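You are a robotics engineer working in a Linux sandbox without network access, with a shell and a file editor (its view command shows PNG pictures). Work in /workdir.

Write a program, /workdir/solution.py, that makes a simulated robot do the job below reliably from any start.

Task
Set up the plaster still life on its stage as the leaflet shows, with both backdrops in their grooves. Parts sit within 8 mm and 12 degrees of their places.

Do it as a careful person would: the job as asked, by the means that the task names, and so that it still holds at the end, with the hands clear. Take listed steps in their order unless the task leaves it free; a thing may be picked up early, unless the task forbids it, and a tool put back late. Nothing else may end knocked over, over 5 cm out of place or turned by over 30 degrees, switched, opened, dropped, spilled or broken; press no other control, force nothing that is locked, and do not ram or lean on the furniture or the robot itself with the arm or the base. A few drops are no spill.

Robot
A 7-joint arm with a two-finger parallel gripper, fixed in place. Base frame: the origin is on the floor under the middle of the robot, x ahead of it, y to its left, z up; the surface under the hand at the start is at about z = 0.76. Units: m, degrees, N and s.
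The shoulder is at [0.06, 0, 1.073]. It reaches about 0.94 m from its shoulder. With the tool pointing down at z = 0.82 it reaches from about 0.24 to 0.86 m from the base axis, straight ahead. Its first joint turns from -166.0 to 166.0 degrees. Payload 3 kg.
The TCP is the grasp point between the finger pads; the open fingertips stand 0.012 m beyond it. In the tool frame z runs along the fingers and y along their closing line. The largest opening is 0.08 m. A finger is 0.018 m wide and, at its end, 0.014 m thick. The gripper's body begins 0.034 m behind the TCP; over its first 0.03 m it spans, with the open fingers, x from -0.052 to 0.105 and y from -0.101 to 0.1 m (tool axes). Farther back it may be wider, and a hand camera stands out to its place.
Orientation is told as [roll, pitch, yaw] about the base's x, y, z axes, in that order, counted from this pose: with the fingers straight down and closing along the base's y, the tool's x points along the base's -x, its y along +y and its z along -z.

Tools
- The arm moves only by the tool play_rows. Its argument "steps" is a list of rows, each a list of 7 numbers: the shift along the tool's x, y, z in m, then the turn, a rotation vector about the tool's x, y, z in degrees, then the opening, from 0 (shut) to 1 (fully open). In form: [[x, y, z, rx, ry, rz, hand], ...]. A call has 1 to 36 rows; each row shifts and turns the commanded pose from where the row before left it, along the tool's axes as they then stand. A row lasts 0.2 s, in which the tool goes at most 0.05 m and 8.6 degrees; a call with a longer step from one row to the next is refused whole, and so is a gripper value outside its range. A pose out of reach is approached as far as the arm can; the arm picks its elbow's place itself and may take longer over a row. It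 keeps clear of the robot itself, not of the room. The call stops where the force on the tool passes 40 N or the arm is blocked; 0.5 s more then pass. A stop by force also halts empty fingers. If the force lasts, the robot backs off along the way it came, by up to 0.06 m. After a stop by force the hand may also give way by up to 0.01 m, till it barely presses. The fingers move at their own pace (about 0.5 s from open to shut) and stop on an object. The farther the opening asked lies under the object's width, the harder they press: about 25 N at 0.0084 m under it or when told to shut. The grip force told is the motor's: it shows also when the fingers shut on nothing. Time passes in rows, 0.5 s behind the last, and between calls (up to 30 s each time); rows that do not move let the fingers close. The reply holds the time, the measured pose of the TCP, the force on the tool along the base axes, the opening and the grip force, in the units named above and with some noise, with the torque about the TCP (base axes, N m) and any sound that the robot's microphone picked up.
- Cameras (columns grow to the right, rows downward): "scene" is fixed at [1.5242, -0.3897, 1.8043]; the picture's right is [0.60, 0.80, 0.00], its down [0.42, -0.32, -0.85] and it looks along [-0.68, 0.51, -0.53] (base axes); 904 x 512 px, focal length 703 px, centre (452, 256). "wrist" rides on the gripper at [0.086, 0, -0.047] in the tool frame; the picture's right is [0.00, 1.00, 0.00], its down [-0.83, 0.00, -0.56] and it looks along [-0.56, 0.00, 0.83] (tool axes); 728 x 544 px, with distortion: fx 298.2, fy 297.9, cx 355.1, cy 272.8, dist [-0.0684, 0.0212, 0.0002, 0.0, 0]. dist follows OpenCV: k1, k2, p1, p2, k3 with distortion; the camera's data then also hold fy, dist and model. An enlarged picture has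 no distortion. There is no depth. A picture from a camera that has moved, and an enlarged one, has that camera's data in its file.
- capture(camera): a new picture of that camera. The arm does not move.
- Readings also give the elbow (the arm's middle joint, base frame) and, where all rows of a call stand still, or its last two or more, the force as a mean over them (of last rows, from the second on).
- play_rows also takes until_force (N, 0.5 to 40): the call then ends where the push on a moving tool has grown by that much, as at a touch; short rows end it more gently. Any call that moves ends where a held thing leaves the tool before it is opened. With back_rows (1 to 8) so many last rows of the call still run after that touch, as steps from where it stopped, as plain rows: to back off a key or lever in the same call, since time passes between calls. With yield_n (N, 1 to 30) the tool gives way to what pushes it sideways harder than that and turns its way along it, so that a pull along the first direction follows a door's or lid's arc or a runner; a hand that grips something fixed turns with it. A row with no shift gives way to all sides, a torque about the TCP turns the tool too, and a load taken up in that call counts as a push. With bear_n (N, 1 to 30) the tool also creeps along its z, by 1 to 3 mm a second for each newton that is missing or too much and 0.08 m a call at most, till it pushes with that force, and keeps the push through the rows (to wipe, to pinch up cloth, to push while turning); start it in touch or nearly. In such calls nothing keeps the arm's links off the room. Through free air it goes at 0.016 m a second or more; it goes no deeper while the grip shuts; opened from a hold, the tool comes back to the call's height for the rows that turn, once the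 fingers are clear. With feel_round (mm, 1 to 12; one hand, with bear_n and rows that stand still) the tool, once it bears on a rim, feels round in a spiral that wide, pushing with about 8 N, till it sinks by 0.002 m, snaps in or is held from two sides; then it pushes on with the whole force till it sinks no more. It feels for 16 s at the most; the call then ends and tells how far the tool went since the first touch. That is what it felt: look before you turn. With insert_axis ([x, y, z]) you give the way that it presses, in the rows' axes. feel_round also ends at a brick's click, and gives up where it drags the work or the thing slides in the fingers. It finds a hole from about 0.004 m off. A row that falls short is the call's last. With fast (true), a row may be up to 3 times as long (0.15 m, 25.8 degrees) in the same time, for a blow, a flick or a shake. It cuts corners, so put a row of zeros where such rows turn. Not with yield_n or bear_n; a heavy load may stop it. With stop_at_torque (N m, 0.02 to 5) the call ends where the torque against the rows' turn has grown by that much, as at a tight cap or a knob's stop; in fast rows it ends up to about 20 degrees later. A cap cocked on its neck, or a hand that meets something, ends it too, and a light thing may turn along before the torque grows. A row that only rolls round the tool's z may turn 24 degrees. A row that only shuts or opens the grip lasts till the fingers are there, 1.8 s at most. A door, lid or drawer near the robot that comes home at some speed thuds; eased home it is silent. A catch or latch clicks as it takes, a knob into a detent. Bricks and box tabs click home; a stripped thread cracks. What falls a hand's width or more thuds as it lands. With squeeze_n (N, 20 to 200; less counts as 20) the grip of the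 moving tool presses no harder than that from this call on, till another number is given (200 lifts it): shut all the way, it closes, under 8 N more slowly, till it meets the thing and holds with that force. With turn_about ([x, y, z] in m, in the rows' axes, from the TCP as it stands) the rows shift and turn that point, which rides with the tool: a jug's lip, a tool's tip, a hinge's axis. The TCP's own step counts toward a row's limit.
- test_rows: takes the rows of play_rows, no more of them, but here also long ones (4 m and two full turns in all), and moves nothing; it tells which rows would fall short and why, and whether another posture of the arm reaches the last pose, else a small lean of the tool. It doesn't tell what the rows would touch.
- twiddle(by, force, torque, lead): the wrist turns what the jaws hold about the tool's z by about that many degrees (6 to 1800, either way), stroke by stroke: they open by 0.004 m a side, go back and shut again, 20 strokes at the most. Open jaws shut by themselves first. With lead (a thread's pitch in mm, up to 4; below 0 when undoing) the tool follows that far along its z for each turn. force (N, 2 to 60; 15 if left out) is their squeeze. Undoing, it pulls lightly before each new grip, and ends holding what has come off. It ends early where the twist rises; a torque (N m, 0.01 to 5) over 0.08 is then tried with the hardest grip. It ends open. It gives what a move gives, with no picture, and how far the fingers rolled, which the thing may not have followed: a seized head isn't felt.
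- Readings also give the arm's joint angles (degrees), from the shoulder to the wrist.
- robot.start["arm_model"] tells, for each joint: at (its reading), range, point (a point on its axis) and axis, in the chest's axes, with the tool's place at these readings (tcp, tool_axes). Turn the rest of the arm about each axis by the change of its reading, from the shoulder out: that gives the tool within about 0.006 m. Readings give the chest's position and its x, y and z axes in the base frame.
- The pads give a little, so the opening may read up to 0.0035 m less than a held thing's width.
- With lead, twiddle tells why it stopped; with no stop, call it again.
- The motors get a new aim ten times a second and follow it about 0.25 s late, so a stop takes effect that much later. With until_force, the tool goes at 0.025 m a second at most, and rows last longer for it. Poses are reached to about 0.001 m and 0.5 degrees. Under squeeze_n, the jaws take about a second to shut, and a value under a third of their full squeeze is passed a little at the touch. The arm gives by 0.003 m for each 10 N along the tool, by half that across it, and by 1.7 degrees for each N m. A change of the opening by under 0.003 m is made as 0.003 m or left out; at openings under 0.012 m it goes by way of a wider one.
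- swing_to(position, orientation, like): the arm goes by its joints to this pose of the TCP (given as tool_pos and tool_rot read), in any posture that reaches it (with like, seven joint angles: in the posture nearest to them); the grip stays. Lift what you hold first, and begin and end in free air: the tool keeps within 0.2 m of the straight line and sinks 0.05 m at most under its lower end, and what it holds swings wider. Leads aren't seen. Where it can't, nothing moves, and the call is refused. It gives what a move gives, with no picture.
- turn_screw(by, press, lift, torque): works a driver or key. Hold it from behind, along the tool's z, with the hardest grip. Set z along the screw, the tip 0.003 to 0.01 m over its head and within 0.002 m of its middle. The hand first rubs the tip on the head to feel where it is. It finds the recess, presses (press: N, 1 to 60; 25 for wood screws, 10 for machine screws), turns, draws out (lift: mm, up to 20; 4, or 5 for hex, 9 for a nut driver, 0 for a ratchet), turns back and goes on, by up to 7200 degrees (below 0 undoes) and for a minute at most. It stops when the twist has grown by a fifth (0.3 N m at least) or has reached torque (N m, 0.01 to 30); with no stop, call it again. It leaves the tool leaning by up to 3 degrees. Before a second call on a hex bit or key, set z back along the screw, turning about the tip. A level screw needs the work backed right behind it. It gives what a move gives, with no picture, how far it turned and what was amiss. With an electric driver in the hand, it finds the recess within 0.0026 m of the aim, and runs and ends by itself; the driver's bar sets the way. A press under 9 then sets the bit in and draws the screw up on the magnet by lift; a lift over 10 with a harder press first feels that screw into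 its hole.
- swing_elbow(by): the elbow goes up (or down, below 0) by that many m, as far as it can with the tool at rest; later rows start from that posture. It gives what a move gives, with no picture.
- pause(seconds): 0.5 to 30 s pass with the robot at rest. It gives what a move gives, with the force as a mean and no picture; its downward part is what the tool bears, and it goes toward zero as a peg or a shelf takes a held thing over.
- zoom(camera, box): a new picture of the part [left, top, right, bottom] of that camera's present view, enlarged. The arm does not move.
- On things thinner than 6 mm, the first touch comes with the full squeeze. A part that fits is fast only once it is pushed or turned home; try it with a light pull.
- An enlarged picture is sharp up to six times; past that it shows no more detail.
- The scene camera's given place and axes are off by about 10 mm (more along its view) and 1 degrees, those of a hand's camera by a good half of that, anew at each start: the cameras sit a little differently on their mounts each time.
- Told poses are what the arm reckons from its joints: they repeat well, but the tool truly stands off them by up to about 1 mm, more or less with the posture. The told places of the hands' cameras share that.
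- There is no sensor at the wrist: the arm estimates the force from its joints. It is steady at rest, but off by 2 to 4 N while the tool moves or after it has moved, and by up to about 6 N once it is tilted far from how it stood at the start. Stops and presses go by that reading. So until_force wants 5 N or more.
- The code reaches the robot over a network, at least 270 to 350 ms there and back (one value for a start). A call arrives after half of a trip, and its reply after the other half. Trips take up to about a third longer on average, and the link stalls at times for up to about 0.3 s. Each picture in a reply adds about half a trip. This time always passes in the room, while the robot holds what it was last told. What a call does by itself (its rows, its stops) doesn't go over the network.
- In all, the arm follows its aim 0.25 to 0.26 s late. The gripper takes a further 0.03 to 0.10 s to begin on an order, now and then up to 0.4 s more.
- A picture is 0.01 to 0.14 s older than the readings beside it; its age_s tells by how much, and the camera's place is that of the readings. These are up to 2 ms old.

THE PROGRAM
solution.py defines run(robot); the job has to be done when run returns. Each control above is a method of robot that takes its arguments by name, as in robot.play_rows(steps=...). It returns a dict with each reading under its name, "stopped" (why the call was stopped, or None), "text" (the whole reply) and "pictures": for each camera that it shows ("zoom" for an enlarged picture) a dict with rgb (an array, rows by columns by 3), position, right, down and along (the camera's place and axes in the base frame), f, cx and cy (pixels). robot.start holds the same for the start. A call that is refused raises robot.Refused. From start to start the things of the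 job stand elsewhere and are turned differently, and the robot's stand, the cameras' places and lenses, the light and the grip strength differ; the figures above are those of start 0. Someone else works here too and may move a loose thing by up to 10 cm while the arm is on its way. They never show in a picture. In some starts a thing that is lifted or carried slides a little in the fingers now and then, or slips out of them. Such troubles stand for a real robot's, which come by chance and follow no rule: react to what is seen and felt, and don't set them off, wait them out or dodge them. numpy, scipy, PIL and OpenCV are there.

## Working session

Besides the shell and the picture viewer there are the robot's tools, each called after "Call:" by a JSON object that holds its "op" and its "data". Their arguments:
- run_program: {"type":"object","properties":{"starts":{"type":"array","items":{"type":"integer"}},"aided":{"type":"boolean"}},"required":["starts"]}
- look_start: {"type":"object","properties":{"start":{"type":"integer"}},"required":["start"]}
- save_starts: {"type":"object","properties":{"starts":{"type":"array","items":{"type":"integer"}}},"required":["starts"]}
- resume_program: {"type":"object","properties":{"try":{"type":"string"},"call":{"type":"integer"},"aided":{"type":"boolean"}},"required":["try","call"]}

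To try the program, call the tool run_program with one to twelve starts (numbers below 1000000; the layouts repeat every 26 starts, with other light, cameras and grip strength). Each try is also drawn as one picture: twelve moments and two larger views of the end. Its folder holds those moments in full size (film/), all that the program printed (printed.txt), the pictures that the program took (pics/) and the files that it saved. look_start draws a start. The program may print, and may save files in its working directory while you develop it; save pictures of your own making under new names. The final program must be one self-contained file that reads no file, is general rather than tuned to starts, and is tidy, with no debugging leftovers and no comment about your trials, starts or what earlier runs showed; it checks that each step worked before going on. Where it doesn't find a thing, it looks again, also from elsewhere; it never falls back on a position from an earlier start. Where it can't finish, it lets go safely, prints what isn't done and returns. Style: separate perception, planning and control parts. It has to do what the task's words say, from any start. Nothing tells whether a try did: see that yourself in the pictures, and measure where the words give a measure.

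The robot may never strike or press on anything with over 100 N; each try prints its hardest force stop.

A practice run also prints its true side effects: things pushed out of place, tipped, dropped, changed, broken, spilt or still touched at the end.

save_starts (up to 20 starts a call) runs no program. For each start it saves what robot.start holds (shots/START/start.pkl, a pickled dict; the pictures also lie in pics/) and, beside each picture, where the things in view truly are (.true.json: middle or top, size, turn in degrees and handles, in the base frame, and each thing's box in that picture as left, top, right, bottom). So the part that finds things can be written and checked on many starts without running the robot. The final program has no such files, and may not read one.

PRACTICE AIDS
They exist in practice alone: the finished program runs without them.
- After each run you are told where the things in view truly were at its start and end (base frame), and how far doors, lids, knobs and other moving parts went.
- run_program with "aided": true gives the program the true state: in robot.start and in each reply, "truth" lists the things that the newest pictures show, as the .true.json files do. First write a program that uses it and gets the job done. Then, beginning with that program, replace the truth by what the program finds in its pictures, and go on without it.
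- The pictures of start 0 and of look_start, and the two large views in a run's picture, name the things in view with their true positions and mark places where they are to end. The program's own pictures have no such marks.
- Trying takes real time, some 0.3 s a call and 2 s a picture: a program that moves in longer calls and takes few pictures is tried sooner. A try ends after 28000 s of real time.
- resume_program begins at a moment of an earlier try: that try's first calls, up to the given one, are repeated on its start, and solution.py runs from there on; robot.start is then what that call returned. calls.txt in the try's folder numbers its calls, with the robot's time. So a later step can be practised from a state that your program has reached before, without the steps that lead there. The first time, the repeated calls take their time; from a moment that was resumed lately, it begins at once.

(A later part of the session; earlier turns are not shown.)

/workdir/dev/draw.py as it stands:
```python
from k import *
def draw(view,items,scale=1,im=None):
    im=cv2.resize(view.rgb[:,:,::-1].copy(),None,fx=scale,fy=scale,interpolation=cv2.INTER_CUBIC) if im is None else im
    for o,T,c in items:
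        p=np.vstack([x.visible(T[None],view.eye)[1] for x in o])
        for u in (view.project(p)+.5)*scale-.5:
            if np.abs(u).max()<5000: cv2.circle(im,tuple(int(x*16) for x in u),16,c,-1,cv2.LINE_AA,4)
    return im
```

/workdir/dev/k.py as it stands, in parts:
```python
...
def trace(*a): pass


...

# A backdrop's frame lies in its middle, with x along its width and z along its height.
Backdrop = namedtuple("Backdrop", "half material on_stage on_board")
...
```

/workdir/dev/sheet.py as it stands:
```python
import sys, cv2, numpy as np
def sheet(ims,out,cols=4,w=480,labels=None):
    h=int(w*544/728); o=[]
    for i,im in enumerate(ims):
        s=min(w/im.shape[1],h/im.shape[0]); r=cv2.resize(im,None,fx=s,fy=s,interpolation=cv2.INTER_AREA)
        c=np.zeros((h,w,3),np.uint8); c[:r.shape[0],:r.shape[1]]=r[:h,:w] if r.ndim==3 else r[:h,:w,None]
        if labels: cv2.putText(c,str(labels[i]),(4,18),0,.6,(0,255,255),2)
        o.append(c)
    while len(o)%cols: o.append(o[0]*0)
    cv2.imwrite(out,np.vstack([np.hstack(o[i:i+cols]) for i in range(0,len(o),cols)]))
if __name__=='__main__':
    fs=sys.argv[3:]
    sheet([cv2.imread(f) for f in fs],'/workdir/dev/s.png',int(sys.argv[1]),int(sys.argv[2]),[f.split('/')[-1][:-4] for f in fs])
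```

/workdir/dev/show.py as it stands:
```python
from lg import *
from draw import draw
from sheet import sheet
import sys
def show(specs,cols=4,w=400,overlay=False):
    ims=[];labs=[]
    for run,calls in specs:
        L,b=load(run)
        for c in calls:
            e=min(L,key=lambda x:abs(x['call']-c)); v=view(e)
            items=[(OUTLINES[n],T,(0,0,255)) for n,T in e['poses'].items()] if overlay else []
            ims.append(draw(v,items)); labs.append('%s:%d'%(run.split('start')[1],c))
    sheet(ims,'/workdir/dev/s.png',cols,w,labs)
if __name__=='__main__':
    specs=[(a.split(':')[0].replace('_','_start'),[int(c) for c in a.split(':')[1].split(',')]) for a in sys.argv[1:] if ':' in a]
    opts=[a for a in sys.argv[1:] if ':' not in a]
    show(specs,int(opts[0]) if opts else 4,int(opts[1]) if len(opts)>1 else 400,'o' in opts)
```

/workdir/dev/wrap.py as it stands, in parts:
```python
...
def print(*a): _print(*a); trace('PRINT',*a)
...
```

View /workdir/dev/s.png

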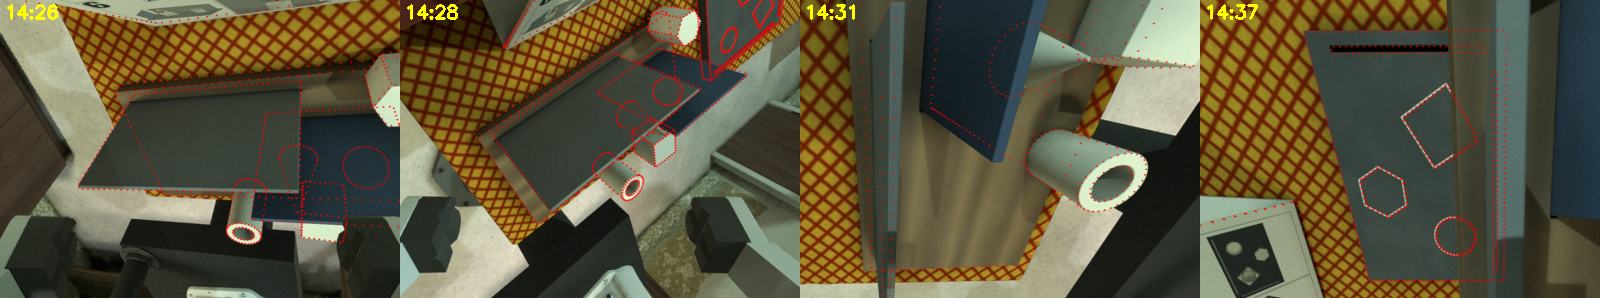

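```bash
cd /workdir/dev; cat > tr.py <<'E'
import sys,re
# tr.py RUN from to [drop-regex]
run=sys.argv[1].replace('_','_start'); a,b=int(sys.argv[2]),int(sys.argv[3]); drop=sys.argv[4] if len(sys.argv)>4 else 'carry|follow stage 1'
out=[];last=None
for l in open(f'/workdir/runs/{run}/trace.txt'):
    m=re.match(r' *(\d+) +\d+s (.*)',l)
    if not m: out.append(l.rstrip()); continue
    c=int(m[1])
    if a<=c<=b and not re.search(drop,m[2]):
        t=m[2].replace(' backdrop','').replace('follow ','f.')
        t=re.sub(r'-?\d+\.\d+(e-\d+)?',lambda x:'%.2g'%float(x[0]) if abs(float(x[0]))>=.05 and abs(float(x[0]))<100 and 'spot' not in t else ('0' if abs(float(x[0]))<.0005 else x[0]),t)
        if c!=last: out.append(f'{c}: {t}')
        else: out[-1]+=' | '+t
        last=c
print('\n'.join(out))
E
python tr.py 014_0 24 300 'carry|follow stage 1|spot'
```

```text
33: search stage 0.73 [-0.19,-0.25] | f.stage 2 0.73 [0.016,0.011,0.] 0.00801 | stage push 2.7 [-18,-9.,0.] 30 56
42: search stage 0.73 [0.92,-0.37] | f.stage 2 0.74 [0.023,0.008,0.] 0.0104 | stage push 2.6 [-18.,-9.,0.] 30 56
51: search stage 0.73 [0.38,-0.46] | f.stage 2 0.73 [0.016,0.019,0.] 0.00774 | stage push 2.7 [-18,-9.,0.] 30 56
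60: search stage 0.73 [0.29,-0.18] | f.stage 2 0.73 [0.014,0.031,0.] 0.0113 | stage push 2.7 [-18,-8.9,0.] 30 57
69: search stage 0.73 [0.42,-0.28] | f.stage 2 0.73 [0.024,-0.027,0.] 0.0108 | stage push 2.7 [-18,-8.8,0.] 30 57
78: search stage 0.73 [0.66,-0.31] | f.stage 2 0.73 [0.001,0.034,0.] 0.00491
83: f.board 2 0.45 [0.1,0.85,0.] 0.0353 | seat wide 0.65 0.42 [0.6,-0.6,2.4] 1.3 0.62 | f.wide 2 0.65 [-0.3,1.4,-4.2] 5.2 | f.cube 2 0.7 [0.28,-0.36,0.79] 0.59 | f.tube 2 0.19 [1.2,-0.95,0.7] 2.1 | f.ball 2 0.68 [-0.089,0.046,1.4] 0 | plan wide True 2.8 [-21.,0.,52.] 19 116 0
86: f.board 1 0.68 [0.71,0.78,0.] 0.0262
89: grip wide 0.0038 0.004 [-1.2,4.7,3.6]
95: beside 16 True
99: down [2.2,-0.6,2.7] 8.7 [-1.7,-0.8,2.4]
101: felt [3.8,-3.,12] -0.1 [-3.8,0.1,2.]
108: f.stage 2 0.74 [-0.5,4.8,0.] 0.063 | seat wide 0.52 0.41 [0.3,0.9,2.9] 4.2 0.51 | f.wide 2 0.52 [1.,-0.,2.9] 4.2 | placed wide (0.00302,4.2) | STEP wide
112: f.tube 2 0.56 [-0.41,-0.83,0.64] 0.75 | f.prism 2 0.62 [-0.38,-0.61,0.51] 0.59
116: f.stage 2 0.66 [0.23,0.19,0.] 0.0112 | seat wide 0.51 0.5 [0.8,3.8,1.9] 2.7 0.38 | f.wide 2 0.5 [-0.9,-0.3,-2.9] 4.2 | plan wide True 4 [-42.,0.,52.] 20 56 0
124: grip wide 0.0038 0.004 [-1.6,0.3,1.3]
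129: beside 12 True
133: down [0.056,-0.54,0.94] 11 [-2.9,0.7,3.4]
134: STOP stopped in row 5: it sank and bears again, or is held from two sides; the commanded pose i
135: felt [2.9,-0.6,12.] -0.3 [-1.7,0.2,2.8]
142: f.stage 2 0.74 [-0.72,0.9,0.] 0.065 | seat wide 0.5 0.44 [-0.6,-3.1,4.2] 5.9 -0.59 | f.wide 2 0.44 [-0.16,0.57,0.] 0 | placed wide (0.000594,0) | STEP narrow
146: f.board 2 0.4 [-1.4,-0.35,0.] 0.93 | seat narrow 0.45 0.44 [-0.18,0.98,1.2] 5.2 0.44 | f.narrow 2 0.44 [0.96,0.12,0.] 0 | f.cube 2 0.77 [-1.2,-1.1,-1.3] 1.8 | f.ball 2 0.79 [-0.3,-3.3,-1.7] 0 | f.prism 2 0.69 [0.89,-0.48,-1.1] 1.3 | plan narrow True 0.8 [0.,0.,43.] 10 125 0
149: f.board 1 0.66 [0.3,-1.6,0.] 0.89
154: grip narrow 0.0036 0.004 [0.6,1.6,1.1]
161: beside 12 True
165: down [2.,0.7,12] -0.1 [-0.2,-0.9,6.5]
172: f.stage 2 0.64 [0.079,0.42,0.] 0.032 | seat narrow 0.59 0.53 [-0.4,7.6,-0.] 0.28 -0.75 | f.narrow 2 0.53 [-0.73,-0.2,0.] 0 | placed narrow (0.000754,0) | STEP cube
176: f.board 2 0.49 [0.18,1.1,0.] 0.06 | f.cube 2 0.7 [0.48,0.89,0.3] 0.97 | f.ball 2 0.67 [0.1,2.4,0.2] 0 | f.prism 2 0.64 [-1,0.74,0.71] 0.6 | plan cube True 0.84 [-0.3,0.,2.] 9.2 140 0
179: f.cube 1 0.75 [-0.15,0.83,0.] 0.14
184: grip cube 0.0478 0.048 [-0.4,1.,1.4]
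193: set down [0.51,-0.36,0.22] [-2.2,1.2,2.4] True
200: f.stage 2 0.69 [-0.003,0.39,0.] 0.064 | f.cube 2 0.69 [0.38,0.076,-0.072] 0.63 | placed cube (0,0.63)
203: f.cube 1 0.57 [0.18,0.13,0.] 0.067
210: f.stage 2 0.72 [0.015,-0.98,0.] 0.21 | f.cube 2 0.62 [0.59,0.73,-0.28] 0.48 | pushed [0.4,-17,-0.3]
213: f.cube 1 0.47 [0.29,0.23,0.] 0.053
220: f.stage 2 0.72 [0.19,-0.46,0.] 0.17 | f.cube 2 0.62 [-2.3,0.1,0.1] 4 | pushed [-1.3,-1.5,0.1] | STEP tube
224: f.tube 2 0.73 [0.98,1.1,-0.17] 1.2 | f.cone 2 0.68 [-0.7,1.9,0.3] 3 | f.prism 2 0.65 [1.4,0.71,0.17] 0.75 | plan tube True 1.2 [0.,0.,27.] 0.16 135 0
227: f.tube 1 0.77 [-0.22,-0.72,0.] 1.1
232: grip tube 0.0406 0.042 [0.4,0.6,2.5]
242: set down [0.23,-0.56,0.26] [0.2,0.1,1.6] True
249: f.tube 2 0.46 [-0.088,-1.1,-0.65] 1.8 | f.cube 2 0.57 [0.19,-0.43,-0.71] 3.4 | placed tube (0.00126,0.23) | STEP cone
253: f.cone 2 0.68 [-0.26,-0.18,-0.31] 0.99 | plan cone False 9.5 [-6.1,0.,-12] 44 139 23
256: f.cone 1 0.62 [0.001,0.26,0.] 0.2
260: grip cone 0.036 0.0369 [2.5,-1.8,0.2]
263: f.board 1 0.63 [1.1,0.18,0.] 0.14
265: f.board 1 0.59 [-0.19,-0.05,0.] 0.081
267: set down [-0.25,0.31,-0.48] [-0.8,1.6,3.8] True
274: f.cone 2 0.43 [9.2,4.9,-7.] 12
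278: f.cone 2 0.72 [-0.3,0.4,-0.14] 0.86 | f.ball 2 0.81 [-0.98,-0.94,-0.18] 0 | placed cone (0.0174,23) | STEP cone
282: f.cone 2 0.72 [0.077,-0.41,0.48] 1.1 | f.ball 2 0.79 [-0.043,-0.089,0.077] 0 | plan cone True 5.6 [0.,0.,12.] 9.8 113 0
285: f.cone 1 0.71 [-0.62,0.74,0.] 0.26
290: grip cone 0.0209 0.0214 [-0.3,0.5,1.3]
300: set down [-1.,-0.3,2.3] [0.9,-0.5,2.7] True
```

```bash
cd /workdir/dev; python tr.py 014_0 301 340 'carry|follow stage 1|spot cube 0 ' | cut -c1-400;  python tr.py 014_0 20 24 | cut -c1-600; python tr.py 014_3 24 420 'carry|follow (stage|board)|spot|seat' | cut -c1-330 | head -64; python show.py 014_0:27,249,305,307 4 400 o; sed -n '25,32p' ../runs/014_start0/calls.txt | cut -c1-200
```

```text
307: f.cone 2 0.37 [-4.8,-2.5,-8.2] 0.58 | f.cube 2 0.15 [-1,0.14,-0.15] 3.8 | f.tube 2 0.55 [0.82,0.14,0.8] 0.74 | spot prism 0.0791 [0.625,0.557,0.817] | spot cone 0.168 [0.614,0.577,0.82]
313: f.stage 3 0.6 [-0.92,-0.88,0.] 0.061 | seat wide 0.54 0.51 [-0.2,-3.7,2.8] 3.1 -0.54 | f.wide 3 0.51 [0.014,-0.048,0.] 0 | seat narrow 0.74 0.7 [-0.2,4.,-0.1] 3.5 -0.12 | f.narrow 3 0.7 [0.6,0.17,0.] 0 | f.cube 3 0.14 [-0.2,0.46,0.047] 4.2 | f.tube 3 0.34 [0.23,0.45,0.093] 0.59 | f.cone 3 0 [-1.2,0.6,2.7] 1.1 | spot cube 0.195 [0.63,0.556,0.802] | spot cone 0.172 [0.749,0.348,0.769] | spot cu
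319: f.stage 3 0.52 [0.13,0.37,0.] 0.0481 | seat wide 0.54 0.53 [-0.6,-3.8,-0.1] 3.1 -0.67 | f.wide 3 0.53 [-0.033,0.12,0.] 0 | seat narrow 0.63 0.44 [-0.6,4.4,-0.1] 3 -0.77 | f.narrow 3 0.63 [-1.7,4.1,-0.1] 3 | f.cube 3 0.32 [-0.75,0.24,-0.096] 4.2 | f.tube 3 0.42 [0.18,0.68,-0.26] 0.93 | f.cone 3 0 [-1.6,0.8,3.2] 0.59 | spot cube 0.366 [0.63,0.557,0.801] | spot cube 0.00385 [0.374,0.665,0.786] |
325: f.stage 3 0.44 [2.,3.7,0.] 0.15 | f.board 3 0.56 [-1.1,-0.1,0.] 0.0312 | f.ball 3 0.75 [1.5,1.5,0.62] 0 | f.prism 3 0.64 [-0.63,-0.92,0.22] 0.67 | spot cone 0.109 [0.103,0.654,0.768] | spot ball 0.127 [0.408,0.651,0.798] | spot ball 0.0721 [0.172,0.335,0.773] | spot prism 0.0293 [0.2,0.659,0.793] | spot prism 0.64 [0.139,0.511,0.802] | spot cone 0.338 [0.508,0.355,0.797] | spot cone 0.345 [0.
331: f.stage 3 0.59 [-1.2,-2.1,0.] 0.15 | f.board 3 0.62 [-0.2,-1.8,0.] 0.0149 | f.cube 3 0.59 [-0.93,0.082,0.38] 2.1 | f.ball 3 0.87 [-0.43,0.064,-0.5] 0 | spot cube 0.0316 [0.193,0.323,0.776] | spot cone 0.374 [0.272,0.449,0.833] | spot cube 0.362 [0.365,0.664,0.793] | spot cube 0.178 [0.621,0.557,0.812] | spot tube 0 [0.599,0.358,0.826]
337: f.stage 3 0.48 [2.1,0.,0.] 0.00132 | f.board 3 0.57 [1.2,0.47,0.] 0.0136 | f.cube 3 0.59 [-0.23,0.86,-0.52] 1.4 | f.ball 3 0.84 [0.17,0.086,0.62] 0 | f.prism 3 0.68 [-0.39,0.15,0.25] 0.83 | spot cone 0.302 [0.264,0.454,0.833] | spot cone 0.23 [0.412,0.345,0.766] | spot prism 0.665 [0.139,0.51,0.802] | spot ball 0.0921 [0.524,0.86,0.784]
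23: f.stage 4 0.66 [3.,1.6,0.] 0.0339 | f.board 4 0.4 [1.3,1.5,0.] 0.2 | seat wide 0.52 0.35 [0.8,-2.1,6.5] 4.1 0.00845 | f.wide 4 0.52 [1.,-2.,6.5] 4.1 | seat narrow 0.56 0.46 [-0.48,1.1,-0.34] 1.4 -0.53 | f.narrow 4 0.46 [-0.53,-0.058,0.] 0 | spot prism 0.649 [0.139,0.511,0.802] | spot ball 0.782 [0.268,0.448,0.798] | spot cone 0.719 [-0.043,0.394,0.772] | spot cube 0.749 [0.175,0.434,0.8] | spot cube 0 [0.087,0.666,0.78] | spot cube 0 [0.453,0.678,0.776] | spot tube 0.728 [0.017,0.51,0.809] | STEP wide | wish [-0.008,-0.007,0.] | stage push 2.2 [-22,-11,0.] 30 54
27: f.wide 2 0.57 [-0.9,-2.6,-3.9] 2 | f.cube 2 0.72 [-0.32,-0.53,0.052] 1.7 | f.tube 2 0.43 [-0.3,-1.6,4.1] 1.8 | plan wide True 2.8 [42.,0.,52.] 20 83 0
35: grip wide 0.0036 0.004 [0.4,1.2,1.6]
42: beside 8.3 True
46: down [-4.8,0.6,11.] 0 [-0.6,-1.4,2.6]
53: f.wide 2 0.57 [-0.82,-1.4,0.66] 3.2 | placed wide (0.00172,3.2) | STEP wide
57: f.tube 2 0.7 [0.069,-0.68,1.4] 0.59
61: f.wide 2 0.56 [-0.4,2.5,-0.4] 1.7 | plan wide True 3 [-42.,0.,52.] 20 62 0
70: grip wide 0.0036 0.004 [0.9,-3.7,2.2]
75: beside 12 True
79: down [2.1,-0.1,2.4] 9 [-0.7,-0.4,1.]
81: felt [5.,-0.9,11] -0.1 [0.5,-0.2,1.]
88: f.wide 2 0.48 [-0.37,-0.064,0.] 0 | placed wide (0,0) | STEP narrow
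92: f.ball 2 0.74 [-0.97,0.33,0.31] 0 | plan ball False 1.1 [0.,0.,2.] 0 99 0
95: f.ball 1 0.53 [-0.83,-1,0.] 0
100: grip ball 0.0426 0.044 [-0.2,-1.7,0.9]
109: set down [-0.1,-0.2,2.6] [0.2,-0.7,1.9] True
116: f.ball 2 0.79 [-0.4,-0.72,0.21] 0 | f.prism 2 0.71 [-0.39,0.51,0.022] 0.87 | placed ball (0.000849,0) | STEP narrow
120: f.narrow 2 0.47 [0.095,-0.007,0.] 0 | f.cube 2 0.69 [0.45,0.3,-0.55] 0.47 | plan narrow True 0 [0.,0.,43.] 0 97 0
128: grip narrow 0.0036 0.004 [-0.4,0.6,0.6]
135: beside 12 True
139: down [0.23,-0.14,1.2] 11 [-0.6,0.,0.1]
140: STOP stopped in row 5: it sank and bears again, or is held from two sides; the commanded pose i
141: felt [0.7,0.,12] -0.2 [-1.8,-0.7,1.2]
148: f.narrow 2 0.52 [-0.005,0.027,0.] 0 | placed narrow (0,0) | STEP cube
152: f.cube 2 0.7 [1.3,-0.19,1.3] 1.7 | f.cone 2 0.68 [1.6,0.6,2.3] 1.1 | f.prism 2 0.69 [1.6,-0.7,0.2] 0.79 | plan cube True 0.59 [0.,0.,2.] 0.74 121 0
155: f.cube 1 0.58 [-0.76,-0.81,0.] 0.7
158: grip cube 0.0479 0.048 [-1.,0.4,1.6]
168: set down [0.5,0.3,28] [-0.5,-1.2,2.5] True
175: f.cube 2 0.71 [2.4,-0.3,-0.1] 0.28 | placed cube (0.00246,0.28)
178: f.cube 1 0.8 [0.27,-0.3,0.] 0.22
185: f.cube 2 0.41 [2.7,0.4,-0.1] 0.78
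191: f.wide 3 0.5 [-0.88,-0.15,0.] 0 | f.narrow 3 0.61 [0.055,-0.33,0.] 0 | f.cube 3 0.47 [2.6,0.2,0.1] 0.5
195: f.cube 2 0.6 [0.34,0.81,-0.18] 0.94 | pushed [2.1,-19,-0.1]
198: f.cube 1 0.68 [0.57,-0.062,0.] 0.57
205: f.cube 2 0.65 [0.99,-0.33,-0.28] 3.6 | pushed [1.4,-1.5,-0.28] | STEP tube
209: f.tube 2 0.66 [0.083,0.69,-0.2] 2.6 | plan tube True 7.7 [0.,0.,18.] 51 65 0
212: f.tube 1 0.77 [-0.4,0.96,0.] 0.0225
217: grip tube 0.0409 0.042 [0.6,0.4,4.3]
227: set down [0.67,0.49,0.93] [-1.2,-1.6,0.9] True
234: f.tube 2 0.77 [1,1.2,-0.25] 1.8 | f.cube 2 0.67 [-0.81,0.95,0.12] 2.6 | placed tube (0.0016,0.4) | STEP cone
238: f.cone 2 0.78 [-0.7,0.21,-1.4] 0.62 | plan cone True 3.6 [0.,0.,12.] 0.18 127 0
241: f.cone 1 0.77 [0.007,0.36,0.] 0.7
246: grip cone 0.0211 0.0214 [-0.3,0.2,2.6]
259: set down [0.2,0.1,6.6] [-1.6,-0.6,3.8] True
266: f.cone 2 0.57 [0.5,0.2,3.6] 1.7 | f.cube 2 0.41 [1.1,-1.4,0.059] 1.9 | f.tube 2 0.48 [0.051,-1.5,0.62] 0.35 | placed cone (0.00365,0.16) | STEP cube
270: f.cube 2 0.54 [1,-0.86,-0.91] 2 | f.tube 2 0.82 [0.061,0.76,-0.41] 0.19 | f.cone 2 0.66 [-0.39,0.58,-0.59] 1.4 | STEP ball
274: f.ball 2 0.81 [1.9,-1.2,0.7] 0 | f.prism 2 0.7 [0.27,-0.089,0.73] 0.59 | plan ball True 4.6 [0.,0.,6.] 15 105 0
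277: f.ball 1 0.71 [-0.69,-0.99,0.] 0
282: grip ball 0.0426 0.044 [-0.3,0.4,1.1]
290: set down [0.38,-0.21,0.81] [-0.1,-0.4,2.1] True
297: f.ball 2 0.72 [-0.42,-0.73,0.83] 0 | f.cube 2 0.74 [-0.25,-0.41,0.61] 0.97 | f.cone 2 0.46 [1.9,-1.5,3.] 0.79 | placed ball (0.00118,0) | STEP cone
301: f.cone 2 0.47 [-2.5,1.4,-2.5] 0.65 | f.cube 2 0.32 [-0.79,1.4,1.2] 3.2 | f.ball 2 0.68 [-0.086,0.83,-0.26] 0 | plan cone True 4.8 [0.,0.,12.] 0.32 61 0
304: f.cone 1 0 [0.65,-0.61,0.] 0.14 | PRINT Setback: the cone is not where it was. | STEP cube
308: f.cube 2 0.35 [-1.2,-1,0.57] 3.5
314: f.wide 3 0.52 [0.22,0.038,0.] 0 | f.narrow 3 0.63 [0.023,-0.13,0.] 0 | f.cube 3 0.15 [-2.,-2.3,2.1] 9.8 | f.tube 3 0.27 [-0.4,-0.,1.6] 2 | f.cone 3 0 [0.2,-0.37,0.23] 0.58 | f.ball 3 0 [-0.7,-2.3,2.2] 0
321: f.wide 3 0.44 [-0.6,-0.1,0.] 0 | f.narrow 3 0.52 [-0.014,0.079,0.] 0 | f.cube 3 0.43 [0.34,0.051,0.027] 0.69 | f.tube 3 0.25 [-0.4,2.1,0.8] 5.9 | f.cone 3 0 [-0.09,-0.089,-0.62] 0.51 | f.ball 3 0 [0.25,-0.24,0.21] 0 | f.prism 3 0.58 [0.12,0.46,0.3] 1.2
325: f.cube 2 0.49 [-0.62,0.33,0.031] 1.3
329: f.tube 2 0.34 [0.2,0.1,1.7] 1.1 | f.cube 2 0.72 [0.57,-0.059,-0.65] 1.4
335: f.wide 3 0.48 [0.44,0.075,0.] 0 | f.cube 3 0.57 [0.001,0.2,-0.26] 1.1 | f.tube 3 0.28 [0.77,-0.31,-0.33] 2.9 | f.cone 3 0.45 [0.91,0.41,-0.16] 4.4 | f.ball 3 0 [0.57,0.36,-0.57] 0
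341: f.wide 3 0.41 [0.28,0.049,0.] 0 | f.narrow 3 0.58 [-0.087,0.51,0.] 0 | f.cube 3 0.19 [-0.58,0.62,0.84] 1.6 | f.tube 3 0.23 [-2.1,2.2,-0.4] 9.6 | f.cone 3 0 [-0.89,-0.086,-0.15] 4.9 | f.ball 3 0 [0.26,0.17,-0.35] 0
347: f.narrow 3 0.48 [0.039,-0.22,0.] 0 | f.prism 3 0.65 [-1.9,0.,-0.8] 1.5
353: f.narrow 3 0.62 [0.043,-0.25,0.] 0 | f.cube 3 0.092 [-1.7,0.6,1.2] 4.2 | f.cone 3 0 [-0.9,-0.69,-0.35] 4.8 | f.prism 3 0.68 [0.32,0.011,-0.53] 0.25
359: f.wide 3 0.49 [1.2,-0.3,-3.6] 2.9 | f.narrow 3 0.52 [-0.15,0.87,0.] 0 | f.cone 3 0 [-1.3,1,1.2] 6.1
365: f.prism 3 0.57 [-0.48,0.57,0.56] 0.85
25 95.6 s play_rows
26 95.9 s zoom
27 99.5 s play_rows
28 102.6 s play_rows
29 105.6 s play_rows
30 110.1 s play_rows
31 110.4 s zoom
32 114.2 s play_rows
```

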